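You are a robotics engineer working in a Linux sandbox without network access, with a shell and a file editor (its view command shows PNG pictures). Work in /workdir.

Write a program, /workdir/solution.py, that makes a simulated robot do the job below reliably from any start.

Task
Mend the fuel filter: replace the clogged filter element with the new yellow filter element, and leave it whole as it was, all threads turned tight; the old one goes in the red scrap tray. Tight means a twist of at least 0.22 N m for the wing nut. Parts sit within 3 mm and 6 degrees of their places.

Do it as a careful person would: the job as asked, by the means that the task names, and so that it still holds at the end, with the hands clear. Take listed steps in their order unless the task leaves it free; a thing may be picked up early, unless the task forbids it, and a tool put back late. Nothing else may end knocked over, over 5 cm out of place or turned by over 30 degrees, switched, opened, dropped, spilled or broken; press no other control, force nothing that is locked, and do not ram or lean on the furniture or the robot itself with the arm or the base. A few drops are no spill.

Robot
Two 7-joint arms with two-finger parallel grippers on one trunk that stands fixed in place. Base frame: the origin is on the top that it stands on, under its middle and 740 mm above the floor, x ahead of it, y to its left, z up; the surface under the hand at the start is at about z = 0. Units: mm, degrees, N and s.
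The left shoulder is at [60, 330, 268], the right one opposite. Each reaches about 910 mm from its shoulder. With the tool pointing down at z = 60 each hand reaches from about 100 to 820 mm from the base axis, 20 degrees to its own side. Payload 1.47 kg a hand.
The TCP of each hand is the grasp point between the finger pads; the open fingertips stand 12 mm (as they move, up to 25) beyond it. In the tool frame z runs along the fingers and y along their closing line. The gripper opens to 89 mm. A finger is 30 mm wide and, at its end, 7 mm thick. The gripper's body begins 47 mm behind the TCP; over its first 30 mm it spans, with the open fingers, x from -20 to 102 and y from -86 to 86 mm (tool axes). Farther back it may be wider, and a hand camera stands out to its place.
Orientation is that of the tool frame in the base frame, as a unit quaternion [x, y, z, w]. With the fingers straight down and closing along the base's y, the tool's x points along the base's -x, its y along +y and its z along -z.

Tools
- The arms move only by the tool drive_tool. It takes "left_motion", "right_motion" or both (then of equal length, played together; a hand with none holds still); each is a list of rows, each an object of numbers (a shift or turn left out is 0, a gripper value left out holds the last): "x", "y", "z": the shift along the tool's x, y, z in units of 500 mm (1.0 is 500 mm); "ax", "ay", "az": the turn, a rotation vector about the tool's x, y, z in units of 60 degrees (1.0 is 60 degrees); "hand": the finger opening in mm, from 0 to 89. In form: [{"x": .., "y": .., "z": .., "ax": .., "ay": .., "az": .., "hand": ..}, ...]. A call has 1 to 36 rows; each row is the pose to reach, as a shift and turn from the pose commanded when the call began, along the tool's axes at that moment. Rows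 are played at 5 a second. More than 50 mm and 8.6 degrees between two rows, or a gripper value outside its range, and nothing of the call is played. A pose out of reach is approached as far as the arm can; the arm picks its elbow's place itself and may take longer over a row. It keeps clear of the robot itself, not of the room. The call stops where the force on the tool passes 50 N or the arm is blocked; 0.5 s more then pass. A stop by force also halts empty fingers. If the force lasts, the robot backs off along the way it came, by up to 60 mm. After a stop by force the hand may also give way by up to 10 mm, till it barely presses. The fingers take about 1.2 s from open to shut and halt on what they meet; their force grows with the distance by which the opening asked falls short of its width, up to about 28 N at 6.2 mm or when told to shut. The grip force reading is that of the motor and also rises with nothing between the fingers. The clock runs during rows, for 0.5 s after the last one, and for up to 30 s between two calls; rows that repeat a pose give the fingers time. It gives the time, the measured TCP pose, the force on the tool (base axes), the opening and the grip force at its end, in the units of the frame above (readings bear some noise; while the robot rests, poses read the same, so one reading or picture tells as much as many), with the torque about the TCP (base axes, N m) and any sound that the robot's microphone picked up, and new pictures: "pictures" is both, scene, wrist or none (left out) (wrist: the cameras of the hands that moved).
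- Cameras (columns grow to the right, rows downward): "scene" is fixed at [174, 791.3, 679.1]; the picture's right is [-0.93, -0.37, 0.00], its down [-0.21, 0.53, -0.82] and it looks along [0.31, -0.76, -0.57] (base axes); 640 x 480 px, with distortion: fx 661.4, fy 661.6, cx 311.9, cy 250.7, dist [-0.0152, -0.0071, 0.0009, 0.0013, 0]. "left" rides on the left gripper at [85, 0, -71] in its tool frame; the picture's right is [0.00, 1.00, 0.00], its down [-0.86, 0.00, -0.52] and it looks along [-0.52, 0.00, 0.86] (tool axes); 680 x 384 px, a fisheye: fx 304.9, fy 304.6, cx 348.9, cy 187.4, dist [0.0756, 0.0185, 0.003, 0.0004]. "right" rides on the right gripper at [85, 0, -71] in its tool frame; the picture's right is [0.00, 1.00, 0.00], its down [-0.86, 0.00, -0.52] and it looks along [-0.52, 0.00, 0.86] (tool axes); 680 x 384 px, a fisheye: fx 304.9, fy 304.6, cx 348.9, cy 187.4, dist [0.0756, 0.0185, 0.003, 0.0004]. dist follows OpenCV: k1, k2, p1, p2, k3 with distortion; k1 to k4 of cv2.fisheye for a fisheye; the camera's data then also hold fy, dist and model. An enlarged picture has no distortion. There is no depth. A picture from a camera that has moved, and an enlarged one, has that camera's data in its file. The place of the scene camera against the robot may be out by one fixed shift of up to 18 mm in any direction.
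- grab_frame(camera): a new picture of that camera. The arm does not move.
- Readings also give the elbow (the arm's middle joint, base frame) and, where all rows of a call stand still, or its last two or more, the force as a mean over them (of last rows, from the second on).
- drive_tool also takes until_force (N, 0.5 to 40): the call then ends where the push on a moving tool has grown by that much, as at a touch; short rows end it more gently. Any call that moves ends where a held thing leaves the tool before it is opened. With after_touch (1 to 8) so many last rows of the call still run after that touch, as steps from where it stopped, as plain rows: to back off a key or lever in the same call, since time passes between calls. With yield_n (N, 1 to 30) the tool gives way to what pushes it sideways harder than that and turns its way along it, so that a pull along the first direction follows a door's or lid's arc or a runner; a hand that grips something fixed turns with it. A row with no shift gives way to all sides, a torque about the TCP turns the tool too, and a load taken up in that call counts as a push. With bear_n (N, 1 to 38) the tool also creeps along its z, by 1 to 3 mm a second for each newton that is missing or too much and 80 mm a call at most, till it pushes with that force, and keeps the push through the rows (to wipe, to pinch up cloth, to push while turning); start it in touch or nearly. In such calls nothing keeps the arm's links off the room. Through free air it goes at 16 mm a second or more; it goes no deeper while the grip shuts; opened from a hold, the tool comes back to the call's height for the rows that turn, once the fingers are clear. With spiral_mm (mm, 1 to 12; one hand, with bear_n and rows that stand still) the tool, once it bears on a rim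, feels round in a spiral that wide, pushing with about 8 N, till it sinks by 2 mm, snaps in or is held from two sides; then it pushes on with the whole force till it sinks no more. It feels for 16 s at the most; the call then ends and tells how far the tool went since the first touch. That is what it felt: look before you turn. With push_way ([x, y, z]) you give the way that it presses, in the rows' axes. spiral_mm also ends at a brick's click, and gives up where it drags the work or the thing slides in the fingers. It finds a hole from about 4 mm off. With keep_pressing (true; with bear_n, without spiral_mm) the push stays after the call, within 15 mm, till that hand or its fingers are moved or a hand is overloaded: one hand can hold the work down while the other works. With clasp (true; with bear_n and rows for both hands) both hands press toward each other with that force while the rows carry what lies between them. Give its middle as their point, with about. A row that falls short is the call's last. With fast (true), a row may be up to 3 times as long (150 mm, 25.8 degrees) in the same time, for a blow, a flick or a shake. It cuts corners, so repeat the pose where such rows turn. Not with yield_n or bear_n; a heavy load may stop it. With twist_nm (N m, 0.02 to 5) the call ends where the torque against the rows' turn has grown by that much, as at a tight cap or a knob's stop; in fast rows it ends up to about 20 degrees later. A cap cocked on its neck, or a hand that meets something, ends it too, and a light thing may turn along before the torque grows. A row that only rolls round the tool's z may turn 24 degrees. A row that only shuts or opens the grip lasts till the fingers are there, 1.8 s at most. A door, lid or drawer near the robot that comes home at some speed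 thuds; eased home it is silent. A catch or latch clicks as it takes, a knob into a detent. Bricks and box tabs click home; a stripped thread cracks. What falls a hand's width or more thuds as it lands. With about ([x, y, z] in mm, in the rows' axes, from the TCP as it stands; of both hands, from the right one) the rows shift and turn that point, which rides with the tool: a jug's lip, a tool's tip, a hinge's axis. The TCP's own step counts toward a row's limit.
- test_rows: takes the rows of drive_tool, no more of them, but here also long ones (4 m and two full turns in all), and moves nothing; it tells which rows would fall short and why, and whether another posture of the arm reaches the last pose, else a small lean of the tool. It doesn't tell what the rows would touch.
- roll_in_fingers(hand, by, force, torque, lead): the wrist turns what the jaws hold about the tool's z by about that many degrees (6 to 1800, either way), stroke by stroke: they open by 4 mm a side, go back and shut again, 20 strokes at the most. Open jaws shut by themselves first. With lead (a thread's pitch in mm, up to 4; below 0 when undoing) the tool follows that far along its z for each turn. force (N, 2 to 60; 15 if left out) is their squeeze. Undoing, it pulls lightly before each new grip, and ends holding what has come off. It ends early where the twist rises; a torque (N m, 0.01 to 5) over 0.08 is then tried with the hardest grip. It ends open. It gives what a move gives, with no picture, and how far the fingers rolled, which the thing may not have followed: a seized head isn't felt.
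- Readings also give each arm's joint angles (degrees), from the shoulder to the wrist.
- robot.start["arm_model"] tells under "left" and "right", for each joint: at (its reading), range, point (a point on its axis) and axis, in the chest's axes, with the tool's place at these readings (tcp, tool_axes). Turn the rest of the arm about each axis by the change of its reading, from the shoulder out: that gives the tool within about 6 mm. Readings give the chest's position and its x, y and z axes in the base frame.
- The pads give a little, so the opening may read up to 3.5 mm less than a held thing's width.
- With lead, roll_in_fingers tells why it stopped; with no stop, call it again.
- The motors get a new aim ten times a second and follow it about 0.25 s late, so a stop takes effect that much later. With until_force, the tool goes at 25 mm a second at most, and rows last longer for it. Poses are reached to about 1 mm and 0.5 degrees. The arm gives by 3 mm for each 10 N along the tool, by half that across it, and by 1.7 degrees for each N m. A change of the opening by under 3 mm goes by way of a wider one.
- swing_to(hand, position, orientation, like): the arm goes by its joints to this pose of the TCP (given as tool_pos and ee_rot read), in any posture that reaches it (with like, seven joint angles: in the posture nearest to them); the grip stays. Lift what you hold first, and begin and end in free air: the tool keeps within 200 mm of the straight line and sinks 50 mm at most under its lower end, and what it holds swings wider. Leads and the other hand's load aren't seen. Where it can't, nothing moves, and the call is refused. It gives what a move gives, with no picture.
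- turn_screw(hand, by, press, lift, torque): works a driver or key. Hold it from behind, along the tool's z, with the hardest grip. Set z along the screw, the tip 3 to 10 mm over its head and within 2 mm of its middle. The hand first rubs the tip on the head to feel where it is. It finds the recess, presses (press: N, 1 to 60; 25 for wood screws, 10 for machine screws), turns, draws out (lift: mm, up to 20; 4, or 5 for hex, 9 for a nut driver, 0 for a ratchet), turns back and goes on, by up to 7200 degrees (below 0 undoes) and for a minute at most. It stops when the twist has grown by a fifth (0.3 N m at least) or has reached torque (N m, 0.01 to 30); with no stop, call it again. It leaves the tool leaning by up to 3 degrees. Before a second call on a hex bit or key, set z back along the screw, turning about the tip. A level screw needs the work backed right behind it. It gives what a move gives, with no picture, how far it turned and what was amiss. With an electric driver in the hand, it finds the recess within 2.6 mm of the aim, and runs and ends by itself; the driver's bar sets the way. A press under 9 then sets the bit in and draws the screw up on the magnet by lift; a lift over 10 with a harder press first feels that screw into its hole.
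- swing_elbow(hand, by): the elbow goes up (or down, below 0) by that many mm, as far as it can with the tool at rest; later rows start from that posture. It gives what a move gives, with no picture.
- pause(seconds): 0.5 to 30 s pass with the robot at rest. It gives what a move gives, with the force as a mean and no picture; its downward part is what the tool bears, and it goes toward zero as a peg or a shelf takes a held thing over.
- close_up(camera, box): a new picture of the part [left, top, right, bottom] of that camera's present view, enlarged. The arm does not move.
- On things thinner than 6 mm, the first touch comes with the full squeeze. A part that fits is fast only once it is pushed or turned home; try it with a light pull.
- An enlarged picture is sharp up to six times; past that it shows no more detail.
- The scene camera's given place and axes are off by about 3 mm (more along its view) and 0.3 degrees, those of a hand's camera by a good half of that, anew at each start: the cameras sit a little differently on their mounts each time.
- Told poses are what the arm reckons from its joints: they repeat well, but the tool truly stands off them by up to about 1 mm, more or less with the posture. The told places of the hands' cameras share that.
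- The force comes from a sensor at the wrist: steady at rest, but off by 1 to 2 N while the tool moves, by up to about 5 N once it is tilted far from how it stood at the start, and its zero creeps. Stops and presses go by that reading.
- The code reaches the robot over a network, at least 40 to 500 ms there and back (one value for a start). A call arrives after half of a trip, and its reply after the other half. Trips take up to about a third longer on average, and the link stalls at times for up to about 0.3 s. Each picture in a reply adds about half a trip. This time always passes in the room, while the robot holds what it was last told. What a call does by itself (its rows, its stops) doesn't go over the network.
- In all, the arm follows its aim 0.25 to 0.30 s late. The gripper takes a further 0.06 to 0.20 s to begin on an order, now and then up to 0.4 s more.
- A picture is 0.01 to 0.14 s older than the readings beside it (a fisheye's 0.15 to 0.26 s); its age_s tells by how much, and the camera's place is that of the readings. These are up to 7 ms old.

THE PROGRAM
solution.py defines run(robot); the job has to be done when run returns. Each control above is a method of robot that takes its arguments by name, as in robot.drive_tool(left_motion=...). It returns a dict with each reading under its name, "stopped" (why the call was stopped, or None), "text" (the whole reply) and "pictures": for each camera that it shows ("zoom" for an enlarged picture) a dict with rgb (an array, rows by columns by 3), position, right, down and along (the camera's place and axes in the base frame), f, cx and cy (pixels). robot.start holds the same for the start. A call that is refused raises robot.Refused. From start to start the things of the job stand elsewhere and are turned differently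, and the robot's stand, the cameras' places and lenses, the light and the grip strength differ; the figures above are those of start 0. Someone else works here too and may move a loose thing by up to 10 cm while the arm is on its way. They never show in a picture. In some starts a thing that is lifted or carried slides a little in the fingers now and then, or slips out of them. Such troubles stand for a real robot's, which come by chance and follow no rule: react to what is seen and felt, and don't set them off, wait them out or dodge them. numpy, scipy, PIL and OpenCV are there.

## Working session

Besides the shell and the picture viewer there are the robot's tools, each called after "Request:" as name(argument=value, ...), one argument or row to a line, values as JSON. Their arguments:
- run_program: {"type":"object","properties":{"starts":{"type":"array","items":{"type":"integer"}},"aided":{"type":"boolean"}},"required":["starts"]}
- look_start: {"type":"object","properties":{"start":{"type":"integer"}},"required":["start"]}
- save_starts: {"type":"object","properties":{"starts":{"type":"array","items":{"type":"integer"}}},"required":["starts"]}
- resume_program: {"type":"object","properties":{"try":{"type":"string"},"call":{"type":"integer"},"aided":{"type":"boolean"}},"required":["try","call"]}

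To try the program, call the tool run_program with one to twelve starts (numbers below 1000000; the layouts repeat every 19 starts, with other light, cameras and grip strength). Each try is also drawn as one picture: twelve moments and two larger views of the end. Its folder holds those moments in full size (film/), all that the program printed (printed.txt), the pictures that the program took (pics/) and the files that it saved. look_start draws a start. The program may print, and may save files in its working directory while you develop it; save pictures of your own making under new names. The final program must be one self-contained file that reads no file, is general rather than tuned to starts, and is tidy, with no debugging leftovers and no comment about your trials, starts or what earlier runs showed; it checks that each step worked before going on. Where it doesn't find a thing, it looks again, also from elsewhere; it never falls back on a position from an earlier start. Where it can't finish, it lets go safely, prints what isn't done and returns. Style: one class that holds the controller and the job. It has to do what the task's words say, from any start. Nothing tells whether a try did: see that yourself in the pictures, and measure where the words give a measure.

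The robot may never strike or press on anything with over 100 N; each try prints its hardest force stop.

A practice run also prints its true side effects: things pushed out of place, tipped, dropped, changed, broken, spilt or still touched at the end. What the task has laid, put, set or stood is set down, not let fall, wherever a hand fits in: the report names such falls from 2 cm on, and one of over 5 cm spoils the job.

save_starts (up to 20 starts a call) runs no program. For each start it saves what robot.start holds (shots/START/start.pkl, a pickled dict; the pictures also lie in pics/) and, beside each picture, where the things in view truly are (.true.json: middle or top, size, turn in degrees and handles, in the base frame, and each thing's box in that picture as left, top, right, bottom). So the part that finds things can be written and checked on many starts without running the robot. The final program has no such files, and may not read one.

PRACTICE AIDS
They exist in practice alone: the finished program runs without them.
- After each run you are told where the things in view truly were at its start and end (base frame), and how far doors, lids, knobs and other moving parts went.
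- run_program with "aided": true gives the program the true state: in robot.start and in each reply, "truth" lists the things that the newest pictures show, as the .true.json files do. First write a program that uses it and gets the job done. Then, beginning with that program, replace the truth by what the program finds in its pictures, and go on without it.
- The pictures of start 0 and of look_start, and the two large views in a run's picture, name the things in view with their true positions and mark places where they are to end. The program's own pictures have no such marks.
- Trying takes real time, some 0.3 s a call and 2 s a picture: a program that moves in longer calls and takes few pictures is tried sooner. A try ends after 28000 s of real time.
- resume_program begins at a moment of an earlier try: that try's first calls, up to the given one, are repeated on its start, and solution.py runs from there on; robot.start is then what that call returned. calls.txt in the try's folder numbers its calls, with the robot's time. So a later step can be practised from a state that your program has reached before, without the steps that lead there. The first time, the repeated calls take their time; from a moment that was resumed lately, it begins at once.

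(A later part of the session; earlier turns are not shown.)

```bash
cd /workdir && cat src/a_geom.py
```

```text
"""Mends the fuel filter: takes it apart, swaps the element and puts it together again.

The hand cameras find each part by its colour and measure it by laying its contours on the edges in
enlarged pictures. Every part is looked at before it is gripped, in the fingers and after it is let
go; one that has moved or fallen is searched for, stood up if need be and fetched again.
Units are mm, degrees and N; poses are 4 x 4 matrices in the base frame.
"""
import contextlib
import itertools
from types import SimpleNamespace

import cv2
import numpy as np
from numpy.linalg import inv, norm
from scipy import ndimage
from scipy.spatial import cKDTree
from scipy.spatial.transform import Rotation

X, Y, UP = np.eye(3)
ORIGIN = np.zeros(3)


# ---------------------------------------------------------------- poses

def pose(position=(0, 0, 0), turn=(0, 0, 0)):
    """The pose with this position and this rotation vector."""
    matrix = np.eye(4)
    matrix[:3, :3] = Rotation.from_rotvec(np.array(turn, float), degrees=True).as_matrix()
    matrix[:3, 3] = position
    return matrix


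def turn_of(matrix):
    return Rotation.from_matrix(matrix[:3, :3]).as_rotvec(degrees=True)


def apply(matrix, points):
    return np.asarray(points, float) @ matrix[:3, :3].T + matrix[:3, 3]


def unit(vectors):
    return vectors / np.maximum(norm(vectors, axis=-1, keepdims=True), 1e-9)


def heading(vector):
    return np.degrees(np.arctan2(vector[1], vector[0]))


def lean(place):
    """The angle between a part's axis and the vertical."""
    return np.degrees(np.arccos(np.clip(place[2, 2], -1, 1)))


def wrap(angle):
    return (angle + 180) % 360 - 180


def stance_at(position, yaw=0, pitch=0, roll=0):
    """A stance is the TCP's position and three angles. At 0 the tool points down; pitch lifts the camera's side."""
    return np.r_[position, yaw, pitch, roll].astype(float)


def tool_pose(stance):
    return pose(stance[:3], UP * stance[3]) @ pose(turn=X * stance[5]) @ pose(turn=Y * (180 + stance[4]))


def raised(stance, by):
    return stance + stance_at(UP * by)


def between(start, goal, shift, turn):
    """Stances from after the start up to the goal, at most this shift and turn apart."""
    change = np.subtract(goal, start)
    count = max(1, int(np.ceil(max(norm(change[:3]) / shift, norm(change[3:]) / turn))))
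    return list(np.linspace(start, goal, count + 1)[1:])


def upright_pitch(grip):
    """The tool's pitch at which a part with this pose in the tool frame stands upright."""
    return wrap(np.degrees(np.arctan2(grip[0, 2], -grip[2, 2])) - 70) + 70


# ---------------------------------------------------------------- shapes

def revolved(name, colour, profile, painted, wing=None, **handling):
    """A part turned from a closed (radius, height) profile, perhaps with two flat wings along its x.

    painted is the span of heights over which it has its colour.
    """
    profile = np.array(profile, float)
    radius, height = np.vstack([profile, wing or profile]).max(axis=0)
    size = np.hypot(2 * radius, height)
    part = SimpleNamespace(name=name, colour=colour, profile=profile, wing=wing, radius=radius, height=height,
                           size=size, middle=UP * height / 2, sections=[section(profile)],
                           box=np.array([[[-radius, -radius, 0], [radius, radius, height]]]), **handling)
    creases = [ring(r, z, size / 55) for r, z in profile]
    skin = [ring(r, z, size / 24)[:, :3] for a, b in zip(profile, profile[1:])
            for r, z in np.linspace(a, b, int(norm(b - a) * 24 / size) + 2)]
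    if wing:
        part.sections.append(section(np.array(wing)))
        face = np.argwhere(part.sections[1][::10, ::10]) * 2.0 - 1
        for side, y in itertools.product((-1, 1), (-WING_HALF, WING_HALF)):
            corners = [np.array([side * r, y, z]) for r, z in wing]
            creases += [line(a, b, size / 55) for a, b in zip(corners, corners[1:])]
            creases += [line(c, c * (1, 0, 1), size / 55) for c in corners[1:-1]]
            skin += [np.c_[side * face[:, 1], np.full(len(face), y), face[:, 0]], corners]
    part.creases, part.skin = np.vstack(creases), np.vstack(skin)
    part.paint = part.skin[(part.skin[:, 2] >= painted[0]) & (part.skin[:, 2] <= painted[1])]
    return part


def section(polygon):
    """A polygon, shrunk a little, as a grid of 0.2 mm cells that begins at -1 mm."""
    grid = np.zeros((1000, 300), np.uint8)
    cv2.fillPoly(grid, [np.round((polygon + 1) * 5).astype(np.int32)], 1)
    return cv2.erode(grid, np.ones((5, 5), np.uint8)) > 0


def ring(radius, z, spacing):
    """Rows of a point and its tangent along a circle."""
    angles = np.linspace(0, 2 * np.pi, max(int(2 * np.pi * radius / spacing), 28), endpoint=False)
    cos, sin = np.cos(angles), np.sin(angles)
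    return np.c_[radius * cos, radius * sin, z + 0 * cos, -sin, cos, 0 * cos]


def line(a, b, spacing):
    """Rows of a point and its tangent along a straight edge."""
    count = max(int(round(norm(b - a) / spacing)), 1)
    points = a + np.outer((np.arange(count) + 0.5) / count, b - a)
    return np.c_[points, np.tile(unit(b - a), (count, 1))]


def block(low, high, spacing=7):
    """Points that fill a box."""
    return np.array(list(itertools.product(*(np.linspace(a, b, int(np.ceil((b - a) / spacing)) + 1)
                                             for a, b in zip(low, high)))))


def column(radius, low, high, spacing=7):
    """Points on the wall of an upright cylinder."""
    return np.vstack([ring(radius, z, spacing)[:, :3] for z in np.linspace(low, high, int((high - low) / spacing) + 2)])


def inside(part, points):
    def cells(r, z):
        return np.clip((z + 1) * 5 + 0.5, 0, 999).astype(int), np.clip((r + 1) * 5 + 0.5, 0, 299).astype(int)

    x, y, z = np.moveaxis(points, -1, 0)
    hit = part.sections[0][cells(np.hypot(x, y), z)]
    if part.wing:
        hit |= part.sections[1][cells(abs(x), z)] & (abs(y) < WING_HALF - 0.3)
    return hit


def in_sight(part, points, eye):
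    """Which points of a part its own body does not hide from the eye (both in the part's frame)."""
    steps = np.linspace(0.5, part.size * 0.8, 45)[:, None, None]
    return ~inside(part, points + steps * unit(eye - points)).any(axis=0)


def contours(part, eye):
    """The creases and outlines that show from the eye, as rows of a point and its tangent."""
    edges = [part.creases]
    for (r0, z0), (r1, z1) in zip(part.profile, part.profile[1:]):
        if z1 - z0 <= 2:
            continue
        cosine = (r0 + (r0 - r1) / (z1 - z0) * (z0 - eye[2])) / max(norm(eye[:2]), 1e-6)
        for side in (-1, 1) if abs(cosine) < 1 else ():
            angle = np.arctan2(eye[1], eye[0]) + side * np.arccos(cosine)
            out = np.array([np.cos(angle), np.sin(angle), 0])
            edges.append(line(out * r0 + UP * z0, out * r1 + UP * z1, part.size / 55))
    edges = np.vstack(edges)
    return edges[in_sight(part, edges[:, :3], eye)]


def lowest(part, place):
    return apply(place, part.skin)[:, 2].min()


def flipped(part, place):
    return place @ pose(UP * part.height, X * 180)


def fingertip(opening):
    """How far the fingertips stand beyond the TCP."""
    return np.sqrt(55.0 ** 2 - (opening / 2 - 9) ** 2) - 30


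def finger_boxes(opening):
    """The fingers and their links as (low, high) corners in the tool frame."""
    tip, pad = fingertip(opening), opening / 2
    one = np.array([[[-15, pad, tip - 11], [15, pad + 7, tip]],
                    [[-15, pad, tip - 42], [15, pad + 15, tip - 11]],
                    [[-20, pad, -77], [20, pad + 42, tip - 42]]])
    return np.vstack([one, np.sort(one * (1, -1, 1), axis=1)])


def hand_gap(arm, stance, opening, cloud):
    """The room that fingers, palm, body, camera and wrist have at a stance; None stands for any opening."""
    tool = tool_pose(stance)
    to_shoulder = unit(np.r_[arm.shoulder - stance[:2], 0] @ tool[:3, :2])
    boxes = [*finger_boxes(89 if opening is None else opening), [[-22, -55, -77], [24, 55, -47]],
             [[-34, -62, -195], [34, 62, -77]], [[30, -16, -135], [108, 16, -64]],
             np.r_[38 * to_shoulder, 0] + [[-85, -85, -310], [85, 85, -195]]]
    return gap(tool, np.array(boxes + [[[-15, -52, -47], [15, 52, fingertip(18)]]] * (opening is None)), cloud)


def gap(frame, boxes, cloud):
    """The least distance from boxes in a frame to a cloud of points; below 0 where they reach the table."""
    middles, halves = boxes.mean(axis=1), (boxes[:, 1] - boxes[:, 0]) / 2
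    bottom = (apply(frame, middles)[:, 2] - halves @ abs(frame[2, :3])).min()
    if bottom < 0:
        return -np.inf
    near = cloud[(cloud[:, 2] > bottom - 40) & (abs(cloud[:, :2] - frame[:2, 3]).max(axis=1) < 350)]
    beyond = abs(apply(inv(frame), near)[:, None] - middles) - halves
    return (norm(np.maximum(beyond, 0), axis=2) + np.minimum(beyond.max(axis=2), 0)).min(initial=40)


# A grip is (height of the contact on the part's axis, fingertips' reach beyond it, width between the pads).
# top_grip is the one to fit a part with, side_grip the one to stand it up with; seat is the height of its foot.
# A part that is let go with less lean than steady rights itself; lying is its lean when it rests on its side.
WING_HALF = 2.2
NUT = revolved('wing nut', 'brass', [(4.5, 0), (9.5, 0), (9.5, 12.3), (4.5, 12.3)], (0, 22),
               wing=[(9.3, 1.2), (18.2, 4.7), (25, 12.3), (24.2, 20.4), (18.2, 21.5), (9.3, 12.3)],
               top_grip=(6, 4, 19), side_grip=(14, 6, 49), seat=174, steady=35, lying=90, reversible=False)
CANISTER = revolved('canister', 'green', [(33, 0), (36, 0), (36, 93.4), (35, 96.8), (32, 100.4), (14, 102), (14, 115),
                                          (13, 116), (4.5, 116), (4.5, 100)], (0, 116),
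                    top_grip=(80, 10, 72), side_grip=(72, 12, 72), seat=50, steady=20, lying=90, reversible=False)
PLATE = revolved('spring plate', 'brass', [(4.8, 0), (20.9, 0), (20.9, 2.8), (9.3, 2.8), (9.9, 15.9), (8.3, 15.9),
                                           (4.8, 2.8)], (0, 2.8),
                 top_grip=(10, 5, 20), side_grip=(1.2, 7, 41.5), seat=130, steady=55, lying=126, reversible=False)
OLD, NEW = (revolved(name, colour, [(9.5, 0), (27.9, 0), (27.9, 4.2), (27.9, 67.8), (27.9, 72), (9.5, 72)], (4, 68),
                     top_grip=(62, 9, 56), side_grip=(50, 14, 56), seat=58, steady=20, lying=90, reversible=True)
            for name, colour in (('clogged element', 'dark'), ('new element', 'brass')))
PARTS = (NUT, CANISTER, PLATE, OLD, NEW)

STUD_TOP, NUT_TIGHT, THREAD_PITCH = 177, 166, 1.25
THREAD_TURN = 2189  # degrees from where the nut first bites to where it is tight
BASE_HALF, BASE_TOP, BOWL_RADIUS = np.array([80, 61]), 10, 42
BASE_PLATE = block((*-BASE_HALF, BASE_TOP), (*BASE_HALF, BASE_TOP))
FITTINGS = np.vstack([block((54, -11, 18), (83, 11, 39)), block((-83, -11, 18), (-54, 11, 39))])
FILTER_BODY = np.vstack([BASE_PLATE, FITTINGS, block((-56, -15, 14), (56, 15, 44)), column(BOWL_RADIUS, 12, 58),
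                         column(7, 58, 126), column(4, 126, STUD_TOP)]
                        + [column(8, 12, 18) + (x, y, 0) for x in (-68, 68) for y in (-50, 50)])
TRAY_HALF, TRAY_FLOOR, TRAY_TOP = np.array([85, 65]), 4, 35
TRAY_BLOCK = block((*-TRAY_HALF, 7), (*TRAY_HALF, TRAY_TOP))
TRAY_WALLS = TRAY_BLOCK[(abs(TRAY_BLOCK[:, :2]) > TRAY_HALF - 8).any(axis=1)]
BENCH_DEPTH = 720
WALL = block((BENCH_DEPTH, -560, 0), (BENCH_DEPTH, 780, 560), 20)
POST_FEET = np.array([(0, 0, 0), (60, 330, 0), (60, -330, 0)])
POSTS = np.vstack([np.vstack([column(64, 0, 12, 12), column(50, 12, 320, 12)]) + foot for foot in POST_FEET])


# ---------------------------------------------------------------- measuring in pictures

def make_view(picture, tool, opening, shift):
    """A picture with its camera's place, corrected by a shift in the tool frame."""
    return SimpleNamespace(rgb=picture['rgb'], eye=picture['position'] + tool[:3, :3] @ shift,
                           axes=np.array([picture['right'], picture['down'], picture['along']], float),
                           focal=np.array([picture['f'], picture.get('fy', picture['f'])]),
                           centre=np.array([picture['cx'], picture['cy']]),
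                           fisheye=picture['dist'] if picture.get('model') == 'fisheye' else None,
                           tool=tool, opening=opening, gradients={}, colours=None)


def project(view, points):
    local = (points - view.eye) @ view.axes.T
    if view.fisheye is None:
        return local[..., :2] / np.maximum(local[..., 2:], 1) * view.focal + view.centre
    off_axis = np.hypot(local[..., :1], local[..., 1:2]) + 1e-9
    angle = np.minimum(np.arctan2(off_axis, local[..., 2:]), 1.6)
    bent = angle * np.polyval([*view.fisheye[3::-1], 1], angle ** 2)
    return local[..., :2] / off_axis * bent * view.focal + view.centre


def sample(image, pixels):
    """The image at these pixels, 0 outside it."""
    grid = pixels.reshape(-1, pixels.shape[-2], 2).astype(np.float32)
    values = cv2.remap(image, grid[..., 0], grid[..., 1], cv2.INTER_LINEAR)
    return values.reshape(pixels.shape[:-1] + image.shape[2:])


def shows(view, points):
    """Which points lie within the picture and not behind a finger."""
    pixels = project(view, points)
    within = ((pixels > 2) & (pixels < np.array(view.rgb.shape[1::-1]) - 3)).all(axis=-1)
    start = apply(inv(view.tool), points)[:, None, None]
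    boxes = finger_boxes(view.opening) + [[-0.7], [0.7]]
    crossings = (boxes - start) / (apply(inv(view.tool), view.eye) - start + 1e-9)
    enter, leave = crossings.min(axis=2).max(axis=-1), crossings.max(axis=2).min(axis=-1)
    return within & ~((enter < leave) & (leave > 0) & (enter < 1)).any(axis=1)


def outline(part, place, view):
    """The contour points of a part that show in a view, with their pixels and their normals there."""
    edges = contours(part, apply(inv(place), view.eye))
    edges = edges[shows(view, apply(place, edges[:, :3]))]
    points = apply(place, edges[:, :3])
    pixels = project(view, points)
    tangents = project(view, apply(place, edges[:, :3] + 0.1 * edges[:, 3:])) - pixels
    return points, pixels, unit(tangents) @ [[0, 1], [-1, 0]]


def gradients(view, blur):
    """Colour gradients along the columns and rows, in units of the picture's grain."""
    if blur not in view.gradients:
        image = cv2.GaussianBlur(np.sqrt(view.rgb.astype(np.float32) + 4), (0, 0), blur)
        both = [cv2.Sobel(image, cv2.CV_32F, *order) for order in ((1, 0), (0, 1))]
        grain = np.quantile(norm(np.dstack(both)[::4, ::4], axis=2), 0.35) + 0.1 / blur
        view.gradients[blur] = [gradient / np.float32(grain) for gradient in both]
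    return view.gradients[blur]


def edge_profiles(view, pixels, normals, step, reach=40):
    """For each contour point, how well an edge of its direction shows at each step along its normal."""
    along = pixels[:, None] + normals[:, None] * (np.arange(-reach, reach + 1) * step)[:, None]
    gx, gy = (sample(g, along) for g in gradients(view, 1.0 if step < 0.8 else 1.6 if step < 2 else 2.6))
    nx, ny = normals[:, 0, None, None], normals[:, 1, None, None]
    across, aside = ((gx * nx + gy * ny) ** 2).sum(axis=2), ((gx * ny - gy * nx) ** 2).sum(axis=2)
    strength = np.sqrt(across) / (np.sqrt(across) + 4) * np.clip(1 - 5 * aside / (across + 1e-6), 0, 1)
    peaks = strength * (across >= ndimage.maximum_filter1d(across, 3, axis=1)) * (across > 2)
    padded = np.pad(peaks, ((0, 0), (6, 6)))
    weights = np.exp(-0.5 * (np.arange(-6, 7) / 2.2) ** 2)
    return np.max([weight * padded[:, i:i + 2 * reach + 1] for i, weight in enumerate(weights)], axis=0)


def nudged(part, place, change):
    """A part's place after a shift and a turn about its middle, both in base axes."""
    middle = apply(place, part.middle)
    return pose(middle + change[:3], change[3:]) @ pose(-middle) @ place


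def fit(part, place, views, shifts, turns=(), rounds=4):
    """Lays a part's contours on the edges in the views.

    shifts and turns are the likely errors of the place, as vectors in base axes.
    Gives the place and how much better than by chance the edges agree there (0 to 1).
    """
    random = np.random.default_rng(0)
    freedoms = np.array([np.r_[v, 0, 0, 0] for v in shifts] + [np.r_[0, 0, 0, v] for v in turns])
    amounts, spread, agreement = np.zeros(len(freedoms)), np.eye(len(freedoms)), 0.0
    for _ in range(rounds):
        now = nudged(part, place, amounts @ freedoms)
        profiles, slopes = [], []
        for view in views:
            points, pixels, normals = outline(part, now, view)
            if len(points) < 30:
                return place, 0.0
            motions = [f[:3] + np.cross(np.radians(f[3:]), points - apply(now, part.middle)) for f in freedoms]
            slope = 100 * np.array([((project(view, points + m / 100) - pixels) * normals).sum(axis=1) for m in motions])
            step = max(np.sqrt(((spread @ slope) ** 2).sum(axis=0).mean()) / 12, 0.6, view.focal[0] * 0.0003 * len(views))
            profiles.append(edge_profiles(view, pixels, normals, step))
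            slopes.append(slope / step)
        profiles, slopes = np.vstack(profiles), np.hstack(slopes)
        chance = profiles.mean(axis=1, keepdims=True)
        table = ((profiles - chance) / (1 - chance)).astype(np.float32).ravel()
        middle = profiles.shape[1] // 2
        rows = np.arange(len(profiles)) * profiles.shape[1] + middle
        best, scatter = np.zeros(len(freedoms)), spread
        for count in (100 * len(freedoms) ** 2, 400, 300, 200, 200):
            trials = np.vstack([best, best + random.standard_normal((count, len(freedoms))) @ scatter])
            scores = table[rows + np.clip(np.rint(trials @ slopes), -middle, middle).astype(int)].mean(axis=1)
            order = np.argsort(0.002 * ((amounts + trials) ** 2).sum(axis=1) - scores)
            best, agreement = trials[order[0]], scores[order[0]]
            scatter = np.linalg.cholesky(np.cov(trials[order[:25]].T) + 0.001 * spread.T @ spread).T
        amounts = amounts + best
        spread = np.linalg.cholesky(inv(slopes @ slopes.T / len(profiles) / 16 + inv(spread.T @ spread))).T
    return nudged(part, place, amounts @ freedoms), float(agreement)


def best_fit(part, places, views, shifts, turns=()):
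    return max((fit(part, place, views, shifts, turns) for place in places), key=lambda result: result[1])


def ray_to(part, place, view):
    return unit(apply(place, part.middle) - view.eye)


def depth_settled(part, place, view, expected, axes):
    """One view leaves the distance in doubt: slides a place along its ray to agree with the expected one on these axes."""
    ray = ray_to(part, place, view)
    miss = apply(expected, part.middle) - apply(place, part.middle)
    return pose(ray * np.clip((miss * axes) @ ray / max((ray * axes) @ ray, 0.3), -6, 6)) @ place


def own_turns(part, place, tilt, spin):
    """Likely turns of a part about its own axes; only the wings show a spin."""
    return [tilt * place[:3, 0], tilt * place[:3, 1]] + [spin * place[:3, 2]] * bool(part.wing)
```

```bash
cd /workdir && cat src/b_find.py; cat y4.py y4a.py y2.py state.py mk.sh; cat dev_wrap.py
```

```text
# ---------------------------------------------------------------- finding things

CELL = 4.0
TABLE = np.dstack(np.meshgrid(np.arange(-160, 760, CELL), np.arange(-440, 780, CELL), [0.0], indexing='ij'))


def ramp(values, low, high):
    return np.clip((values - low) / (high - low), 0, 1)


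def cell_of(point):
    return tuple(np.clip(np.rint((point[:2] - TABLE[0, 0, :2]) / CELL), 0, np.array(TABLE.shape[:2]) - 1).astype(int))


def distance_to(mask):
    return ndimage.distance_transform_edt(~mask) * CELL if mask.any() else np.full(mask.shape, np.inf)


def closed(mask, radius):
    return distance_to(distance_to(mask) > radius) > radius - CELL


def from_above(view, image, z=0.0):
    """The image laid on the table's grid at height z."""
    return sample(image, project(view, TABLE + UP * z))


def cells_seen(view, hiding=(), z=0.0):
    """Which cells of the grid at height z the view shows, past the fingers and the hiding points."""
    seen = shows(view, TABLE.reshape(-1, 3) + UP * z).reshape(TABLE.shape[:2])
    return ndimage.binary_erosion(seen, iterations=2, border_value=1) & (from_above(view, covered(view, hiding, 12), z) == 0)


def covered(view, points, radius):
    """The pixels that these points cover, each taken as a ball."""
    mask = np.zeros(view.rgb.shape[:2], np.float32)
    points = np.reshape(points, (-1, 3))
    sizes = radius * view.focal[0] / norm(points - view.eye, axis=1)
    for pixel, size in zip(np.rint(project(view, points)), sizes):
        cv2.circle(mask, (int(pixel[0]), int(pixel[1])), int(size + 1), 1, -1)
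    return mask


def table_tint(view):
    """The table's colour as this camera renders it."""
    near = cells_seen(view) & (norm(TABLE - view.eye * (1, 1, 0), axis=2) < 350)
    return np.median(from_above(view, view.rgb)[near], axis=0)


def colour_maps(view, tint):
    """How much each pixel looks like each material (0 to 1), judged against the table's colour."""
    red, green, blue = np.moveaxis(np.log((cv2.GaussianBlur(view.rgb, (0, 0), 0.8) + 6.0) / (tint + 6)), -1, 0)
    redness, yellowness, light = red - green, (red + green) / 2 - blue, (red + green + blue) / 3
    plain = np.hypot(redness, yellowness) < 0.3
    shade = (np.quantile(light[plain], 0.7) if plain.any() else 0) - light
    maps = {'brass': ramp(yellowness, 0.15, 0.33) * ramp(yellowness - redness, 0.08, 0.25),
            'green': ramp(-redness, 0.1, 0.22) * ramp(yellowness, -0.45, -0.3),
            'red': ramp(redness, 0.3, 0.5)}
    maps['dark'] = ramp(shade, 0.7, 1.1) * (1 - np.max(list(maps.values()), axis=0))
    return {name: values.astype(np.float32) for name, values in maps.items()}


def bare_and_seen(view, known):
    """Which cells of the table the view shows bare, and which it shows at all past the known points."""
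    light = np.log(cv2.GaussianBlur(view.rgb, (0, 0), 0.7).mean(axis=2) + 12).astype(np.float32)
    marks = abs(light - cv2.medianBlur(light, 5)) + 0.6 * abs(light - cv2.GaussianBlur(light, (0, 0), 2)) > 0.09
    marks |= np.max([view.colours[name] for name in ('brass', 'green', 'red')], axis=0) > 0.6
    seen = cells_seen(view, known)
    return seen & ~closed((from_above(view, marks.astype(np.float32)) > 0.3) & seen, 45), seen


def clutter_heights(bare, seen):
    """Heights for all that is not bare table: each thing may rise steeply from its edge that faces the robot."""
    clutter = closed(ndimage.binary_opening(seen & ~bare, iterations=2), 50)
    heights = np.zeros(clutter.shape)
    for row in range(1, len(clutter)):
        heights[row] = np.clip(heights[row - 1] + 2.8 * CELL, 0, 270) * clutter[row]
    return heights


def shell(heights):
    """Points on the surface of a height map."""
    levels = np.arange(5, 275, 12)
    solid = heights[::3, ::3, None] > levels
    row, col, level = np.nonzero(solid & ~ndimage.binary_erosion(solid))
    return TABLE[3 * row, 3 * col] + np.outer(levels[level], UP)


def find_tray(view, hiding=()):
    """The pose of the red tray, or None where the view shows too little of it."""
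    red = np.minimum(from_above(view, view.colours['red'], TRAY_FLOOR), from_above(view, view.colours['red'], TRAY_TOP))
    seen = cells_seen(view, hiding, TRAY_FLOOR) & cells_seen(view, hiding, TRAY_TOP)
    evidence = ((2 * red - 1) * seen).astype(np.float32)
    offsets = (np.dstack(np.mgrid[-28:29, -28:29, :1]) * CELL).reshape(57, 57, 3)
    results = []
    for yaw in range(0, 180, 3):
        kernel = (abs(apply(pose(turn=-yaw * UP), offsets)[..., :2]) <= TRAY_HALF).all(axis=2)
        scores = cv2.filter2D(evidence, -1, (kernel / kernel.sum()).astype(np.float32), borderType=cv2.BORDER_CONSTANT)
        best = scores > scores.max() - 0.01
        results.append((scores.max(), pose(TABLE[best].mean(axis=0), yaw * UP)))
    score, place = max(results, key=lambda result: result[0])
    return place if score > 0.4 else None


def blobs(part, view, z, others=()):
    """Patches of about the part's size and colour at height z, other points aside: (strength, point)."""
    values = from_above(view, view.colours[part.colour] * (1 - covered(view, others, 5)), z) * cells_seen(view, z=z)
    width = part.size / 4.5 / CELL
    response = cv2.GaussianBlur(values, (0, 0), width) - cv2.GaussianBlur(values, (0, 0), 2.5 * width)
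    peaks = (response == ndimage.maximum_filter(response, int(4 * width))) & (response > 0.04)
    return sorted(zip(response[peaks], TABLE[peaks] + UP * z), key=lambda blob: -blob[0])


def find_standing(part, views, foot, others=()):
    """The place of a part that stands upright with its foot at this height, or None."""
    best, most = None, 0.2
    for view in views:
        for _, point in blobs(part, view, foot + part.height / 2, others)[:3]:
            away = unit((point - view.eye) * (1, 1, 0))
            guesses = [pose(point - part.middle + away * part.radius * share) for share in (0, 0.7)]
            place, agreement = best_fit(part, guesses, [view], [7 * X, 7 * Y])
            if agreement > most and has_colour(part, place, [view]):
                best, most = place, agreement
    return best


def find_filter(views):
    """The pose of the filter's base: under the canister, with its x along the brass fittings. None if unseen."""
    canister = find_standing(CANISTER, views, CANISTER.seat)
    if canister is None:
        return None
    places = [pose(canister[:3, 3] * (1, 1, 0), yaw * UP) for yaw in range(-180, 0, 3)]
    return max(places, key=lambda place: sum(sample(view.colours['brass'], project(view, apply(place, FITTINGS))).sum()
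                                             for view in views))


def attitudes(part):
    """Rotations that spread over all the ways in which a part can lie."""
    return [pose(turn=UP * azimuth) @ pose(turn=X * tilt) @ pose(turn=UP * spin)
            for tilt in range(0, 91 if part.reversible else 181, 18)
            for azimuth in np.linspace(0, 360, int(18 * np.sin(np.radians(tilt))) + 1, endpoint=False)
            for spin in (range(0, 180, 30 if tilt % 180 else 15) if part.wing else [0])]


def paint_in_sight(part, place, view):
    return apply(place, part.paint[in_sight(part, part.paint, apply(inv(place), view.eye))])


def matcher(part, view, centre):
    """A function that scores a part's attitude for each of many middles, by colour and coarse edges."""
    cell = view.focal[0] * part.size / 20 / norm(centre - view.eye)
    gx, gy = gradients(view, 1.6)
    power = (gx * gx + gy * gy).sum(axis=2) + 25
    layers = np.dstack([view.colours[part.colour], (gx * gx - gy * gy).sum(axis=2) / power, 2 * (gx * gy).sum(axis=2) / power])
    colour, *edges = cv2.split(cv2.resize(layers, None, fx=1 / cell, fy=1 / cell, interpolation=cv2.INTER_AREA))
    edges = [np.tanh(cv2.GaussianBlur(layer, (0, 0), 0.6) * cell / 3) for layer in edges]

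    def correlate(layer, template):
        return cv2.filter2D(layer, -1, template.astype(np.float32), borderType=cv2.BORDER_CONSTANT)

    def stamp(points, weights=None):
        cells = np.clip(np.rint((project(view, points) - project(view, centre)) / cell) + 14, 0, 28).astype(int)
        return np.bincount(cells[:, 1] * 29 + cells[:, 0], weights, 29 * 29).reshape(29, 29)

    around = correlate(colour, cv2.getStructuringElement(cv2.MORPH_ELLIPSE, (27, 27)))

    def score(place, middles):
        patch = stamp(paint_in_sight(part, place, view)) > 0
        overlap = 2 * correlate(colour, patch) / (patch.sum() + around + 20)
        points, _, normals = outline(part, place, view)
        doubled = (normals[:, 0] + 1j * normals[:, 1]) ** 2 / max(len(points), 1)
        lines = correlate(edges[0], stamp(points, doubled.real)) + correlate(edges[1], stamp(points, doubled.imag))
        return sample(overlap + lines, (project(view, middles) + 0.5) / cell - 0.5)

    return score


def recognise(part, views, centre):
    """The place of a part that lies in any way near the centre, or None."""
    steps = np.linspace(-0.6, 0.6, 19) * max(part.size, 65)
    middles = centre + np.array(list(itertools.product(steps, repeat=3)))
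    matchers = [matcher(part, view, centre) for view in views]
    guesses = []
    for attitude in attitudes(part):
        place = attitude @ pose(-part.middle)
        scores = np.mean([score(pose(centre) @ place, middles) for score in matchers], axis=0)
        scores[middles[:, 2] + lowest(part, place) < -7] = 0
        guesses.append((scores.max(), pose(middles[scores.argmax()]) @ place))
    tried, best, most = [], None, 0
    for _, guess in sorted(guesses, key=lambda guess: -guess[0])[:40]:
        axes = guess[:3, 2], guess[:3, 0] * bool(part.wing)
        if len(tried) == 10 or any(axes[0] @ a > 0.93 and norm(np.cross(axes[1], b)) < 0.35 for a, b in tried):
            continue
        tried.append(axes)
        place, agreement = fit(part, guess, views, np.eye(3) * part.size / 25, own_turns(part, guess, 10, 10), 5)
        evidence = (agreement - 0.12) * sum(len(outline(part, place, view)[0]) for view in views)
        if agreement > 0.2 and evidence > most and lowest(part, place) > -9 and has_colour(part, place, views):
            best, most = place, evidence
    return flipped(part, best) if best is not None and part.reversible and lean(best) > 90 else best


def has_colour(part, place, views):
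    paints = [(view, paint_in_sight(part, place, view)) for view in views]
    values = [sample(view.colours[part.colour], project(view, paint)) for view, paint in paints if len(paint)]
    return not values or np.concatenate(values).mean() > 0.15


# ---------------------------------------------------------------- choosing grips

PITCHES = (-30, -15, 0, 15, 30, 45, 60)


def closing_lines(part, place):
    """Pairs of a grip and a direction in which the fingers can close for it."""
    if part.wing:
        pairs = (part.top_grip, place[:3, 1]), (part.side_grip, place[:3, 0])
        return [(grip, side * line) for grip, line in pairs for side in (-1, 1) if abs(line[2]) < 0.72]
    headings = heading(place[:3, 2]) + np.array([90, 270]) if 25 < lean(place) < 155 else range(0, 360, 15)
    return [(grip, apply(pose(turn=UP * turn), X)) for grip in (part.top_grip, part.side_grip) for turn in headings]


def grip_stance(part, place, grip, line, attitude):
    """The stance for a grip, with the fingertips clear of what the part rests on; None if too little pad is left."""
    contact, reach, width = grip
    across, _, along = tool_pose(attitude)[:3, :3].T
    point = apply(place, UP * contact) - UP * max(width / 2 * abs(line[2]) - WING_HALF, 0)  # the lower contact counts
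    for aside in (0, 8):
        tips = point + reach * along + aside * np.sign(across[2]) * across
        lift = max(0, lowest(part, place) + 0.5 - (tips[2] - 15 * abs(across[2])))
        if reach + lift * along[2] >= 2.8:
            return attitude + stance_at(tips + UP * lift - fingertip(width) * along)
    return None


def resting_pitches(part, place_in_hand):
    """The tool's pitches at which a held part can be let go: standing if it can be, else on its side."""
    needed = upright_pitch(place_in_hand)
    best = np.clip(needed, PITCHES[0], PITCHES[-1])
    standing = [pitch for pitch in (best, best - 15 * np.sign(best)) if abs(needed - pitch) < part.steady]
    lying = np.clip(sorted(wrap(needed + np.array([-1, 1]) * part.lying), key=lambda pitch: abs(pitch - 15)),
                    PITCHES[0], PITCHES[-1])
    return [*standing, lying[0], 0]


def squared(part, place_in_hand):
    """A part's pose in the tool frame once the pads have centred it between them."""
    axis = place_in_hand[:3, 2]
    result = nudged(part, place_in_hand, np.r_[0, 0, 0, np.degrees(np.cross(axis, unit(axis * (1, 0, 1))))])
    result[1, 3] = 0
    return result


def alike(stance, other):
    return (abs(stance - other) < (15, 15, 25, 25, 10, 10)).all()


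def strain(arm, stance):
    """How awkward a stance is: turned, tilted, tilted back toward the shoulder, or with the wrist near a post."""
    tool = tool_pose(stance)
    backward = norm(tool[:2, 2]) - tool[:2, 2] @ unit(stance[:2] - arm.shoulder)
    crowding = max(200 - norm(apply(tool, -250 * UP)[:2] - POST_FEET[:, :2], axis=1).min(), 0)
    return 0.03 * abs(stance[3]) + 0.1 * abs(stance[4]) + 15 * backward + 0.3 * crowding


def opening_for(width):
    return min(width + 17, 89)
# dev: repeated drops of the resumed part, recovery only
def drills(d,plan,seed):
    rng=np.random.default_rng(seed)
    for part in plan:
        def drop(p):
            spot=d.free_spots(p)[rng.integers(6)]; d.go_to(raised(d.stance_on(spot,rng.uniform(-90,20) if d.arm is d.right else 0,rng.uniform(-25,25) if p is not PLATE else rng.choice([-30,60])),rng.uniform(90,190)))
            d.say('DROP',p.name,d.stance().round()); d.drive([{'hand':min(d.width+25,89)}]); d.drive([{'hand':0}]); d.recover()
        try: d.move(part,drop)
        except Exception as e: d.say('FAILED',part.name,repr(e)); d.recover(); return
    for part in set(p.name for p in plan):
        try: d.move({p.name:p for p in PARTS}[part],d.park); d.say('PARKED',part)
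        except Exception as e: d.say('FAILED',part,repr(e)); d.recover()
def run(robot):
    d=resumed(robot,yaw=-90)
    try:
        d.search(NUT,np.array([353,-178,10.])); drills(d,[NUT]*4,1); d.move(CANISTER,d.park)
        def flip(p):
            st=d.stance_on(np.array([350,150,0.]),0,0); d.go_to(raised(st,150)); d.release()
        drills(d,[PLATE]*3,2)
    except Exception: traceback.print_exc()
    finish(d)
# dev: forced drops during lateral carries
class Chaos(Dev):
    rng=None; done=None; P=0.45
    def cruise(s,goal):
        here=s.stance(); d=norm((goal-here)[:2])
        if s.rng is None: s.rng=np.random.default_rng(int(s.robot.start['pictures']['right']['rgb'].sum())); s.done=set()
        if s.held and d>80:
            key=(s.held.name,s.off_axis(s.tool())<40)
            if key not in s.done:
                s.done.add(key)
                if s.rng.random()<s.P:
                    s.glide(here+(goal-here)*s.rng.uniform(0.1,0.9)); s.say('DROP',s.held.name,s.stance().round(),'foot',round(s.foot()))
                    s.drive([{'hand':min(s.width+25,89)}]); s.drive([{'hand':0}]); s.check_hold()
        super().cruise(goal)
def run(robot):
    d=Chaos(Spy(robot)); t0=time.process_time()
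    try: d.run()
    except Exception: traceback.print_exc()
    d.say(d.robot.n,'cpu',round(time.process_time()-t0)); pickle.dump(d.log,open('log.pkl','wb')); open('log.txt','w').write('\n'.join(d.lines)+'\n')
STATE='eJztnc1rXNcdhu+1x3ZMQ4oNLlmkkEUpWhkMgaRQGDVuS5PBWjgbhxbbkjz2uMiy0QfFpAZvbMcwdJFcUyjdtXTR/BF2FmkpXYXQLwj9WNRd1U5CW2gXcaUZjaWZufee857znnPvzLzPIk7se3/n+T0aKZasGd9s3Ev3JT1uZHPdxtLiejvrfml188q168fPLV9dax+/srmycXlxbW3xetZ99txae/nq6vrG2ubyRvZu1j3QuzLrHlq90L/k3ayV3MpOpkvZnex0NtdKW41W43bWOdA9cGHj+rX29k37Lr6S3X27/+v7u+nXs4WFhdefbNH7RyvZyJbunrz5/G8ef+fXv/1l84WHR//5wb8eN5MdXv7o2GfvHVmf3/n5+4PrBr/+6K13Pvz47EsPkhE+3x7+ZHdOOZ80sy2NbmNje6lOo3Noe63O4eGljoxr3h+aMv9UszmqufPrJM2lxbV2jubDUyfSLc/nuvuWTuxN/sO85K8ePJranSqEEEIIIYQQQgghhBBCCCGEEEIIIYQQQgghApEm+o5OnDRVNZA0VTSQNFU0lDRVNYx0D1W7TAjpMFXr1J90nKqV6k5OMlUrIz+YohVTXEzR8lEvED3CUFQMBPgopoA9SosNN1OxxNhrbzW9k/awKlbwTjqTYMGIxSa2P1iMsGTlj1ivk9FexUdZFAj4gI0HXqxgzdIrwPh0eGc59LIPYpxPWsJmv+ILHAeiyVL/GaxgxWMsDkIt3JftZ/O835+RMaNTjceAHp4L+wKlKZYf2cNlCHxmRcCRrLSdRjEODk8YSadgNnfxFnclTDCkGHQTbW93wkg6BTPfRdrZi0CSQYJRFvamRsHQT+wqIoylU7Dyu7w3ZRFE0i2Y4VOCmhDkjeoarPyLMXUhgKRzsPw7PUyCwH+jugfLudlHJBTsN6pXsLFP52sJ943qGWyCIG0wO8FIKBiIgoEoGIiCgSgYiIKBKBiIgoEoGIiCgSgYiIKBKBiIgoEoGMi0BIsmOCXB4klOQ7ComlMQLK7o5AeLLDrxwWKbgsHi2m2/blTv+9Ax/7BOUDDrsO42+a+tBfl7KVgo2gezvnhwj/nbkm1nIvrcQjYnFllYX2zlzxiCncgAMoZWNOozhmAnMoCMoRXddqUMCZMK1MZ3NNkzpoBHEoCMoRXddqUMCZMK1MZ3NNlTpkAnMoCMoRVN/pQhsxSM9PRL4FIKkDG0onEBypBaB4M2NG7AmJEzKEQkJ2t8R9MKlCGjg9iB3KXhFY07cKYMjSLX8XLGVzRtQRmydxoxDMEZu9pmV8qQuIDG0IbmXTlT4gIKYysaVuVMiQwoDO5YvipnSmwwYXBHw6qcKZGBhLENjatypsQGEgZLGVblTIkNIgyGMm1KGhMZRBgsZVqVMyU2kDBYyrApaUxkIGEwlWFVzpTYIMJgKOOmpDFxQYTRVKZNSWPiggijqQyrksZEBvEFNzQuShoTF0QYTWVYlTMlNogwGMq4KWtOVBBfsJRxUdKYuCDCaCrTqqQxcUF8wVDGRUlj4oIIo6lMm5LGRAYQhlsZNuVMiY29Md7KsGrxLf3PXFmvL8QF2JsdLLW5pnaEDlb1fqN4GyGLb/+QgH8NEWFHEiQl18UNf7u3nxQdohrpkZLsLeipRCPEW9K2V20iWBJsi6kMFnKH6QsWeIWpChZjgykJZrkAYY1pCGbtz1hj4oMB+pQ1JjmYtTsxGHZirUByJbt3RDvVf0MSUCh2MPTI6nHKley9N9bxhGW9catFDIafWQ3OocibRDrGB24q30WG59QvWJlN9cECnhPCzP3BR9OK8qkrrlXiE7tXPYMhi1ccrPx8Tg7IyLw5nGu6gjmsDt7iucfYpFAHuehYro7eNMvB4hcbHxTmHCcdcPeiKxSsUMo2GO1TI4O0VwsHHZTcAblDWYYGaU4UwAclb0DBw44jaJDmNAF8YHImKFgplQQL+sfsmBDO2AQFM2A3guRnsKYUgYQcqCRYwZmFM5yPNwkBnbBiJD+DdvEA5/NNRtbsuc/ui48UPYN28e3O55uMrEkLimHvLKieQbv4ZufzTUZOwWweYxw9g3fJra7nm4ysGb7x6X/R/49fOKX8ENr5JiN7Rt+AeT9LMC4eUnwG8XizkjVjj/j+D8XXM+wM3iX7eEYqk7I1GLsyKf9gxnAzaJfs4lfIoD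V2SHGFoUsNH/wJZhbSzMOtvVA5y+v8xQzSZQIuh9uLjR9g2aE0mIs1JFWmgB9tZzb4L9s1DCt4e0PBmAeDZqYv1RU5EcVtbgbtqORNR3z6dxG1bW7H5MiMT0d0BrfxtK1uh9zIjA0HZHZv5FlbDYDc2IzORmQCSNsNCHM2bAiqhHG2GxHocNAQEgFw1CmbEehwzBATAXD0KZ0S6nREENJAcPQpnRPqdEAQ0wBwFSofF+58Wz9IAsBZqHxgQAE7P2sHNKurkGliOAE7P3uF4L9xtBwZUsFCDxKwvjRIsIofYoOpUIOwspZTQyqY7bBHDXCpu5JpbkgFP7scB/srQylZq3Nz1TIY9/c33FyOboHfH9ykqApst6DvDo5OVAe2m/0HmphWTAe2mt2tsa2IDnQz6h8W8bR4Emwz893VeDE1uGIBvkWApUYVoWlZ3O1lxUpGrPXUzdUklOvgdg85fwmDnJtKINmnt3vIeSpY2Lm4BLLdvd9dzlPBSs9BJoyuuxFJIJhehGB+9bil8vxAnzDG4Bnk00E/MgQhn8/fAuEZhe7sflJi/D5KCuRIY2uE9yEH4QsG3STKIV4ECOWzS4QjPAmSyn2b8Cf4EqaV8zrhT/AmTCzXdcKf4E2YWK77BD/AnzCtnPcJfoA3gWK57hP8AH8C1XLcJ/gB/gSq5bhP8AP8CVTLcR/ogHtf3fmXbCNb6jbW2+3VrNPoHGolt7LO4TvZ6WyulbYenjqR3s46X7n76sGjQb/aIIQQQgghhBBCCCGEEEIIIYQQQgghhBBCTDRBv6twGgn+rZjTSkp7/YdZQg81GL1/wuiDGk6E78qfMuI8lWGqiPYEkGkh6rNmpgPCs3tmC9JTomaI4mKqlk95MUUbwxhM1UawK6ZqT7EPpmR9VAwD6aVi28x4MXwlLBixWNX9nTcCi3FfTtV/mKdA8EdYyQkWxweoj8F4AODFCs4ovQKMTwddxmUSlKzwMnAOHZdlfAfmn5L6z2AFyx0TysJ92d5RfrezXsLce59Yvbzxb7UzJpqJ90GRPCNoT0SvkH/BTwiXWCpekgo2RJ0ka6RSTJ0ka6RSQp0s62NSRp0sa6RSQq0ka6RSSJ16Gb4YUxdqJVkfkxJq1CtPpzKREmqUa0SnUo8yapRrolAqIYQQQgghhBBCCCFmFn0pFUNff0bQl+wx6vSHQpNArf4UbQKo2Z87jhLXbvt1o3rfhw4I1atYnh7TNil6bS3IyEuBikWvYXOjvPUrjyFG7LXdQYOV+zOGYCdGR8FAqMECDgm1Pwyzlx5hnF0VLOwjbMp+W1HqTxkyS8FIT7+scy8FA3HrxXnBOmutIJu7wuxFfEZ0bXtVGay8RD1z1fYRNphG3ZWBW69IwepIlcFmqRhnWNRFWSgYCDXYDLxLuvWa4WB6hIFweykYuur0B6vyC4gzFGyGH2HcXjPwuZGCgbgFI71LTmIxbi89wtBVOVPqDLfXDBSrNFi8NXm4BZvh37mSe+kRpmAjVBks3pY83Hq5BOu/sFAy8a8vxA6W2lwzybB7TT9J/zvJFcwFw9/uXbVe7Un2FqxaRgghhBBCCCGEEEIIIYQQQgghhBBCCCGEEEIIIYQQQggxzehpYBh64hyGnmqIoeewgpQFU7FxSnsp2DgKBqJgIOqFomAg6oWiYCAKhqJeIAoGol4oCgaiXigKBqJgIOqFomAg6oWiYCAKhqJeIAoGol4oCgaiYCjqBaJgKOoFomAg6oWiYCAKhqJeIAoGol4oCgaiYEIIEZh7f9/f/y12tpEtdQ9eW1lcbq9nN7K57heXV65eutS+8GJ7pX2lvbqRdRqdQ63kVtY5fCc7nc210laj1biddZ7r7rv4Snb37f7P7u8cXVhYeP3JFr1/tJKtwXdP3pw/8Y1Pj527dv/NX/yk+fjJ4/uDT7Zf/ujYZ+8dWZ/f+fnm4LrBrz96650PPz770oMkl0+a/R9Pzef/+u51vf2eXb+2dnn10otba260Cxf6Wmjd+fN2us8sL65eXt9or1Wnmrxmp/qF1fYPjI+Ubdvh6bu0fvbn+R+9vzo/On3wb79a+enPb3z7coHN+Lwy281uY3HtSv9h3lhpX8wz3n+r5/v8+2/89z/f+/If7//lTPfH57/57+bcB9/q/G0+md+eU3xX77Dzi33bB2d3rN/s3XU76x5Yu3ypU3bqC9//U/La7z9tnvnro333lv7RfOZ3N5f/8L/PmxanPvhu/7SbZ3Z+fGPn1M3N4/8HK/sExg=='

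def resumed(robot,cls=None,hand='right',yaw=0):
    import base64,zlib
    S=pickle.loads(zlib.decompress(base64.b64decode(STATE))); spy=Spy(robot)
    r=dict(spy.pause(seconds=0.5)); r['pictures']={h:spy.grab_frame(camera=h)['pictures'][h] for h in('left','right')}; spy.start=r
    d=(cls or Dev)(spy); d.note_filter(S['base']); d.note_tray(S['tray']); d.note_clutter(S['bare'],S['seen']); d.places=S['places']; d.wings=-90
    for a in d.arms: a.shift,a.tint=S['arms'][a.name]
    d.arm=getattr(d,hand); d.arm.yaw=yaw; d.arm.yaw=d.stance()[3]; return d
def finish(d):
    d.say(d.robot.n); pickle.dump(d.log,open('log.pkl','wb')); open('log.txt','w').write('\n'.join(d.lines)+'\n')
#!/bin/sh
# mk.sh: final;  mk.sh a.py b.py: final + dev files
cat src/a_geom.py src/b_find.py src/c_job.py "$@" > solution.py && python3 -m py_compile solution.py


import pickle, time, traceback
NAMES={'wing nut':'wing nut','canister':'filter canister','spring plate':'spring plate','clogged element':'clogged filter element','new element':'yellow filter element'}
class Spy:
    def __init__(s,robot): s.r=robot; s.start=robot.start; s.Refused=robot.Refused; s.truth={}; s.n={}; s.note(robot.start); s.pic=None
    def note(s,r):
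        for o in r.get('truth') or (): s.truth[o['name']]=o
    def __getattr__(s,k):
        f=getattr(s.r,k)
        def g(**a):
            s.n[k]=s.n.get(k,0)+1
            r=f(**a); s.note(r); return r
        return g
class Dev(FilterMender):
    log=[]; lines=[]
    def recover(s): s.say('SETBACK',__import__('sys').exc_info()[1]); super().recover()
    def say(s,*a): s.lines.append(' '.join(map(str,['[%d|%d]'%(s.reading['time'],sum(s.robot.n.values())),*a])))
    def tr(s,part):
        o=s.robot.truth.get(NAMES[part.name]); return o and (o['centre'],o['foot_top_z'][0],o['tilt'],o['yaw'])
    def pl(s,part,P): return None if P is None else (apply(P,part.middle).round(1).tolist(),round(float(lowest(part,P)),1),round(lean(P)))
    def view_of(s,p):
        v=super().view_of(p); q=dict(p); q['rgb']=cv2.imencode('.jpg',p['rgb'],[cv2.IMWRITE_JPEG_QUALITY,95,cv2.IMWRITE_JPEG_SAMPLING_FACTOR,cv2.IMWRITE_JPEG_SAMPLING_FACTOR_444])[1]
        s.log.append(dict(tag=[f.name for f in traceback.extract_stack()][-3],pic=q,truth=dict(s.robot.truth),hand=s.arm.name,tool=s.tool(),w=s.opening(),shift=s.arm.shift,tint=s.arm.tint,time=s.reading['time'],places=dict(s.places),held=s.held and s.held.name,in_hand=s.in_hand)); return v
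    def calibrate(s,t):
        super().calibrate(t); s.say('filter',s.filter[:2,3].round(1),round(heading(s.filter[:,0])),'shift',s.arm.shift.round(1),'tray',s.tray[:2,3].round(),'new',s.pl(NEW,s.places.get(NEW.name)),s.tr(NEW))
    def approach(s,part):
        st=super().approach(part); s.say('grip',part.name,s.arm.name,st is not None and st.round().tolist(),s.width); return st
    def rake(s,part): s.say('RAKE',s.pl(part,s.places[part.name])); super().rake(part)
    def bring_over(s,spots):
        st=super().bring_over(spots); s.say('  over',st.round().tolist(),[round(a) for a in s.read('joint angles')]); return st
    def regard(s):
        a=s.in_hand; super().regard()
        if s.in_hand is not a: s.say('  slid',(s.in_hand-a)[:3,3].round(1),'pitch',round(upright_pitch(s.in_hand)),s.pl(s.held,s.tool()@s.in_hand),s.tr(s.held))
    def examine(s,part,point,looks):
        r=super().examine(part,point,looks); s.say('  examine',s.arm.name,point.round().tolist(),s.pl(part,s.places.get(part.name)),s.tr(part)); return r
    def swing_out(s): s.say('SWING',s.read('joint angles')); super().swing_out()
    def drive(s,rows,**k):
        r=super().drive(rows,**k)
        if 'fell short' in s.reading['text'] or 'reach' in s.reading['text']: s.say('  short',[l[:200] for l in s.reading['text'].split('\n') if 'reach' in l or 'short' in l])
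        if 'bear_n' in k and not s.held: s.say('  raked',r,s.stance().round())
        elif 'bear_n' in k: s.say('  spiral',r and r[30:60],'foot',round(s.foot(),1),((s.tool()@s.in_hand)[:2,3]-s.filter[:2,3]).round(1))
        elif r and ('until_force' not in k or 'asked' not in r): s.say('  stop',r[:60],s.stance().round(),s.opening())
        elif r and s.held: s.say('  touch foot',round(s.foot(),1),np.round(s.read('ft_force')).tolist())
        return r
    def twist(s):
        t=super().twist()
        if abs(t)>0.3: s.say('  twist',round(t,2),'yaw',round(s.stance()[3],1),'foot',round(s.foot(),1))
        return t
    def check_seat(s,part,h):
        try: super().check_seat(part,h)
        finally: s.say('  seat',part.name,s.tr(part))
def run(robot):
    d=Dev(Spy(robot)); t0=time.process_time()
    try: d.run()
    except Exception: traceback.print_exc()
    d.say(d.robot.n,'cpu',round(time.process_time()-t0)); pickle.dump(d.log,open('log.pkl','wb')); open('log.txt','w').write('\n'.join(d.lines)+'\n')
```

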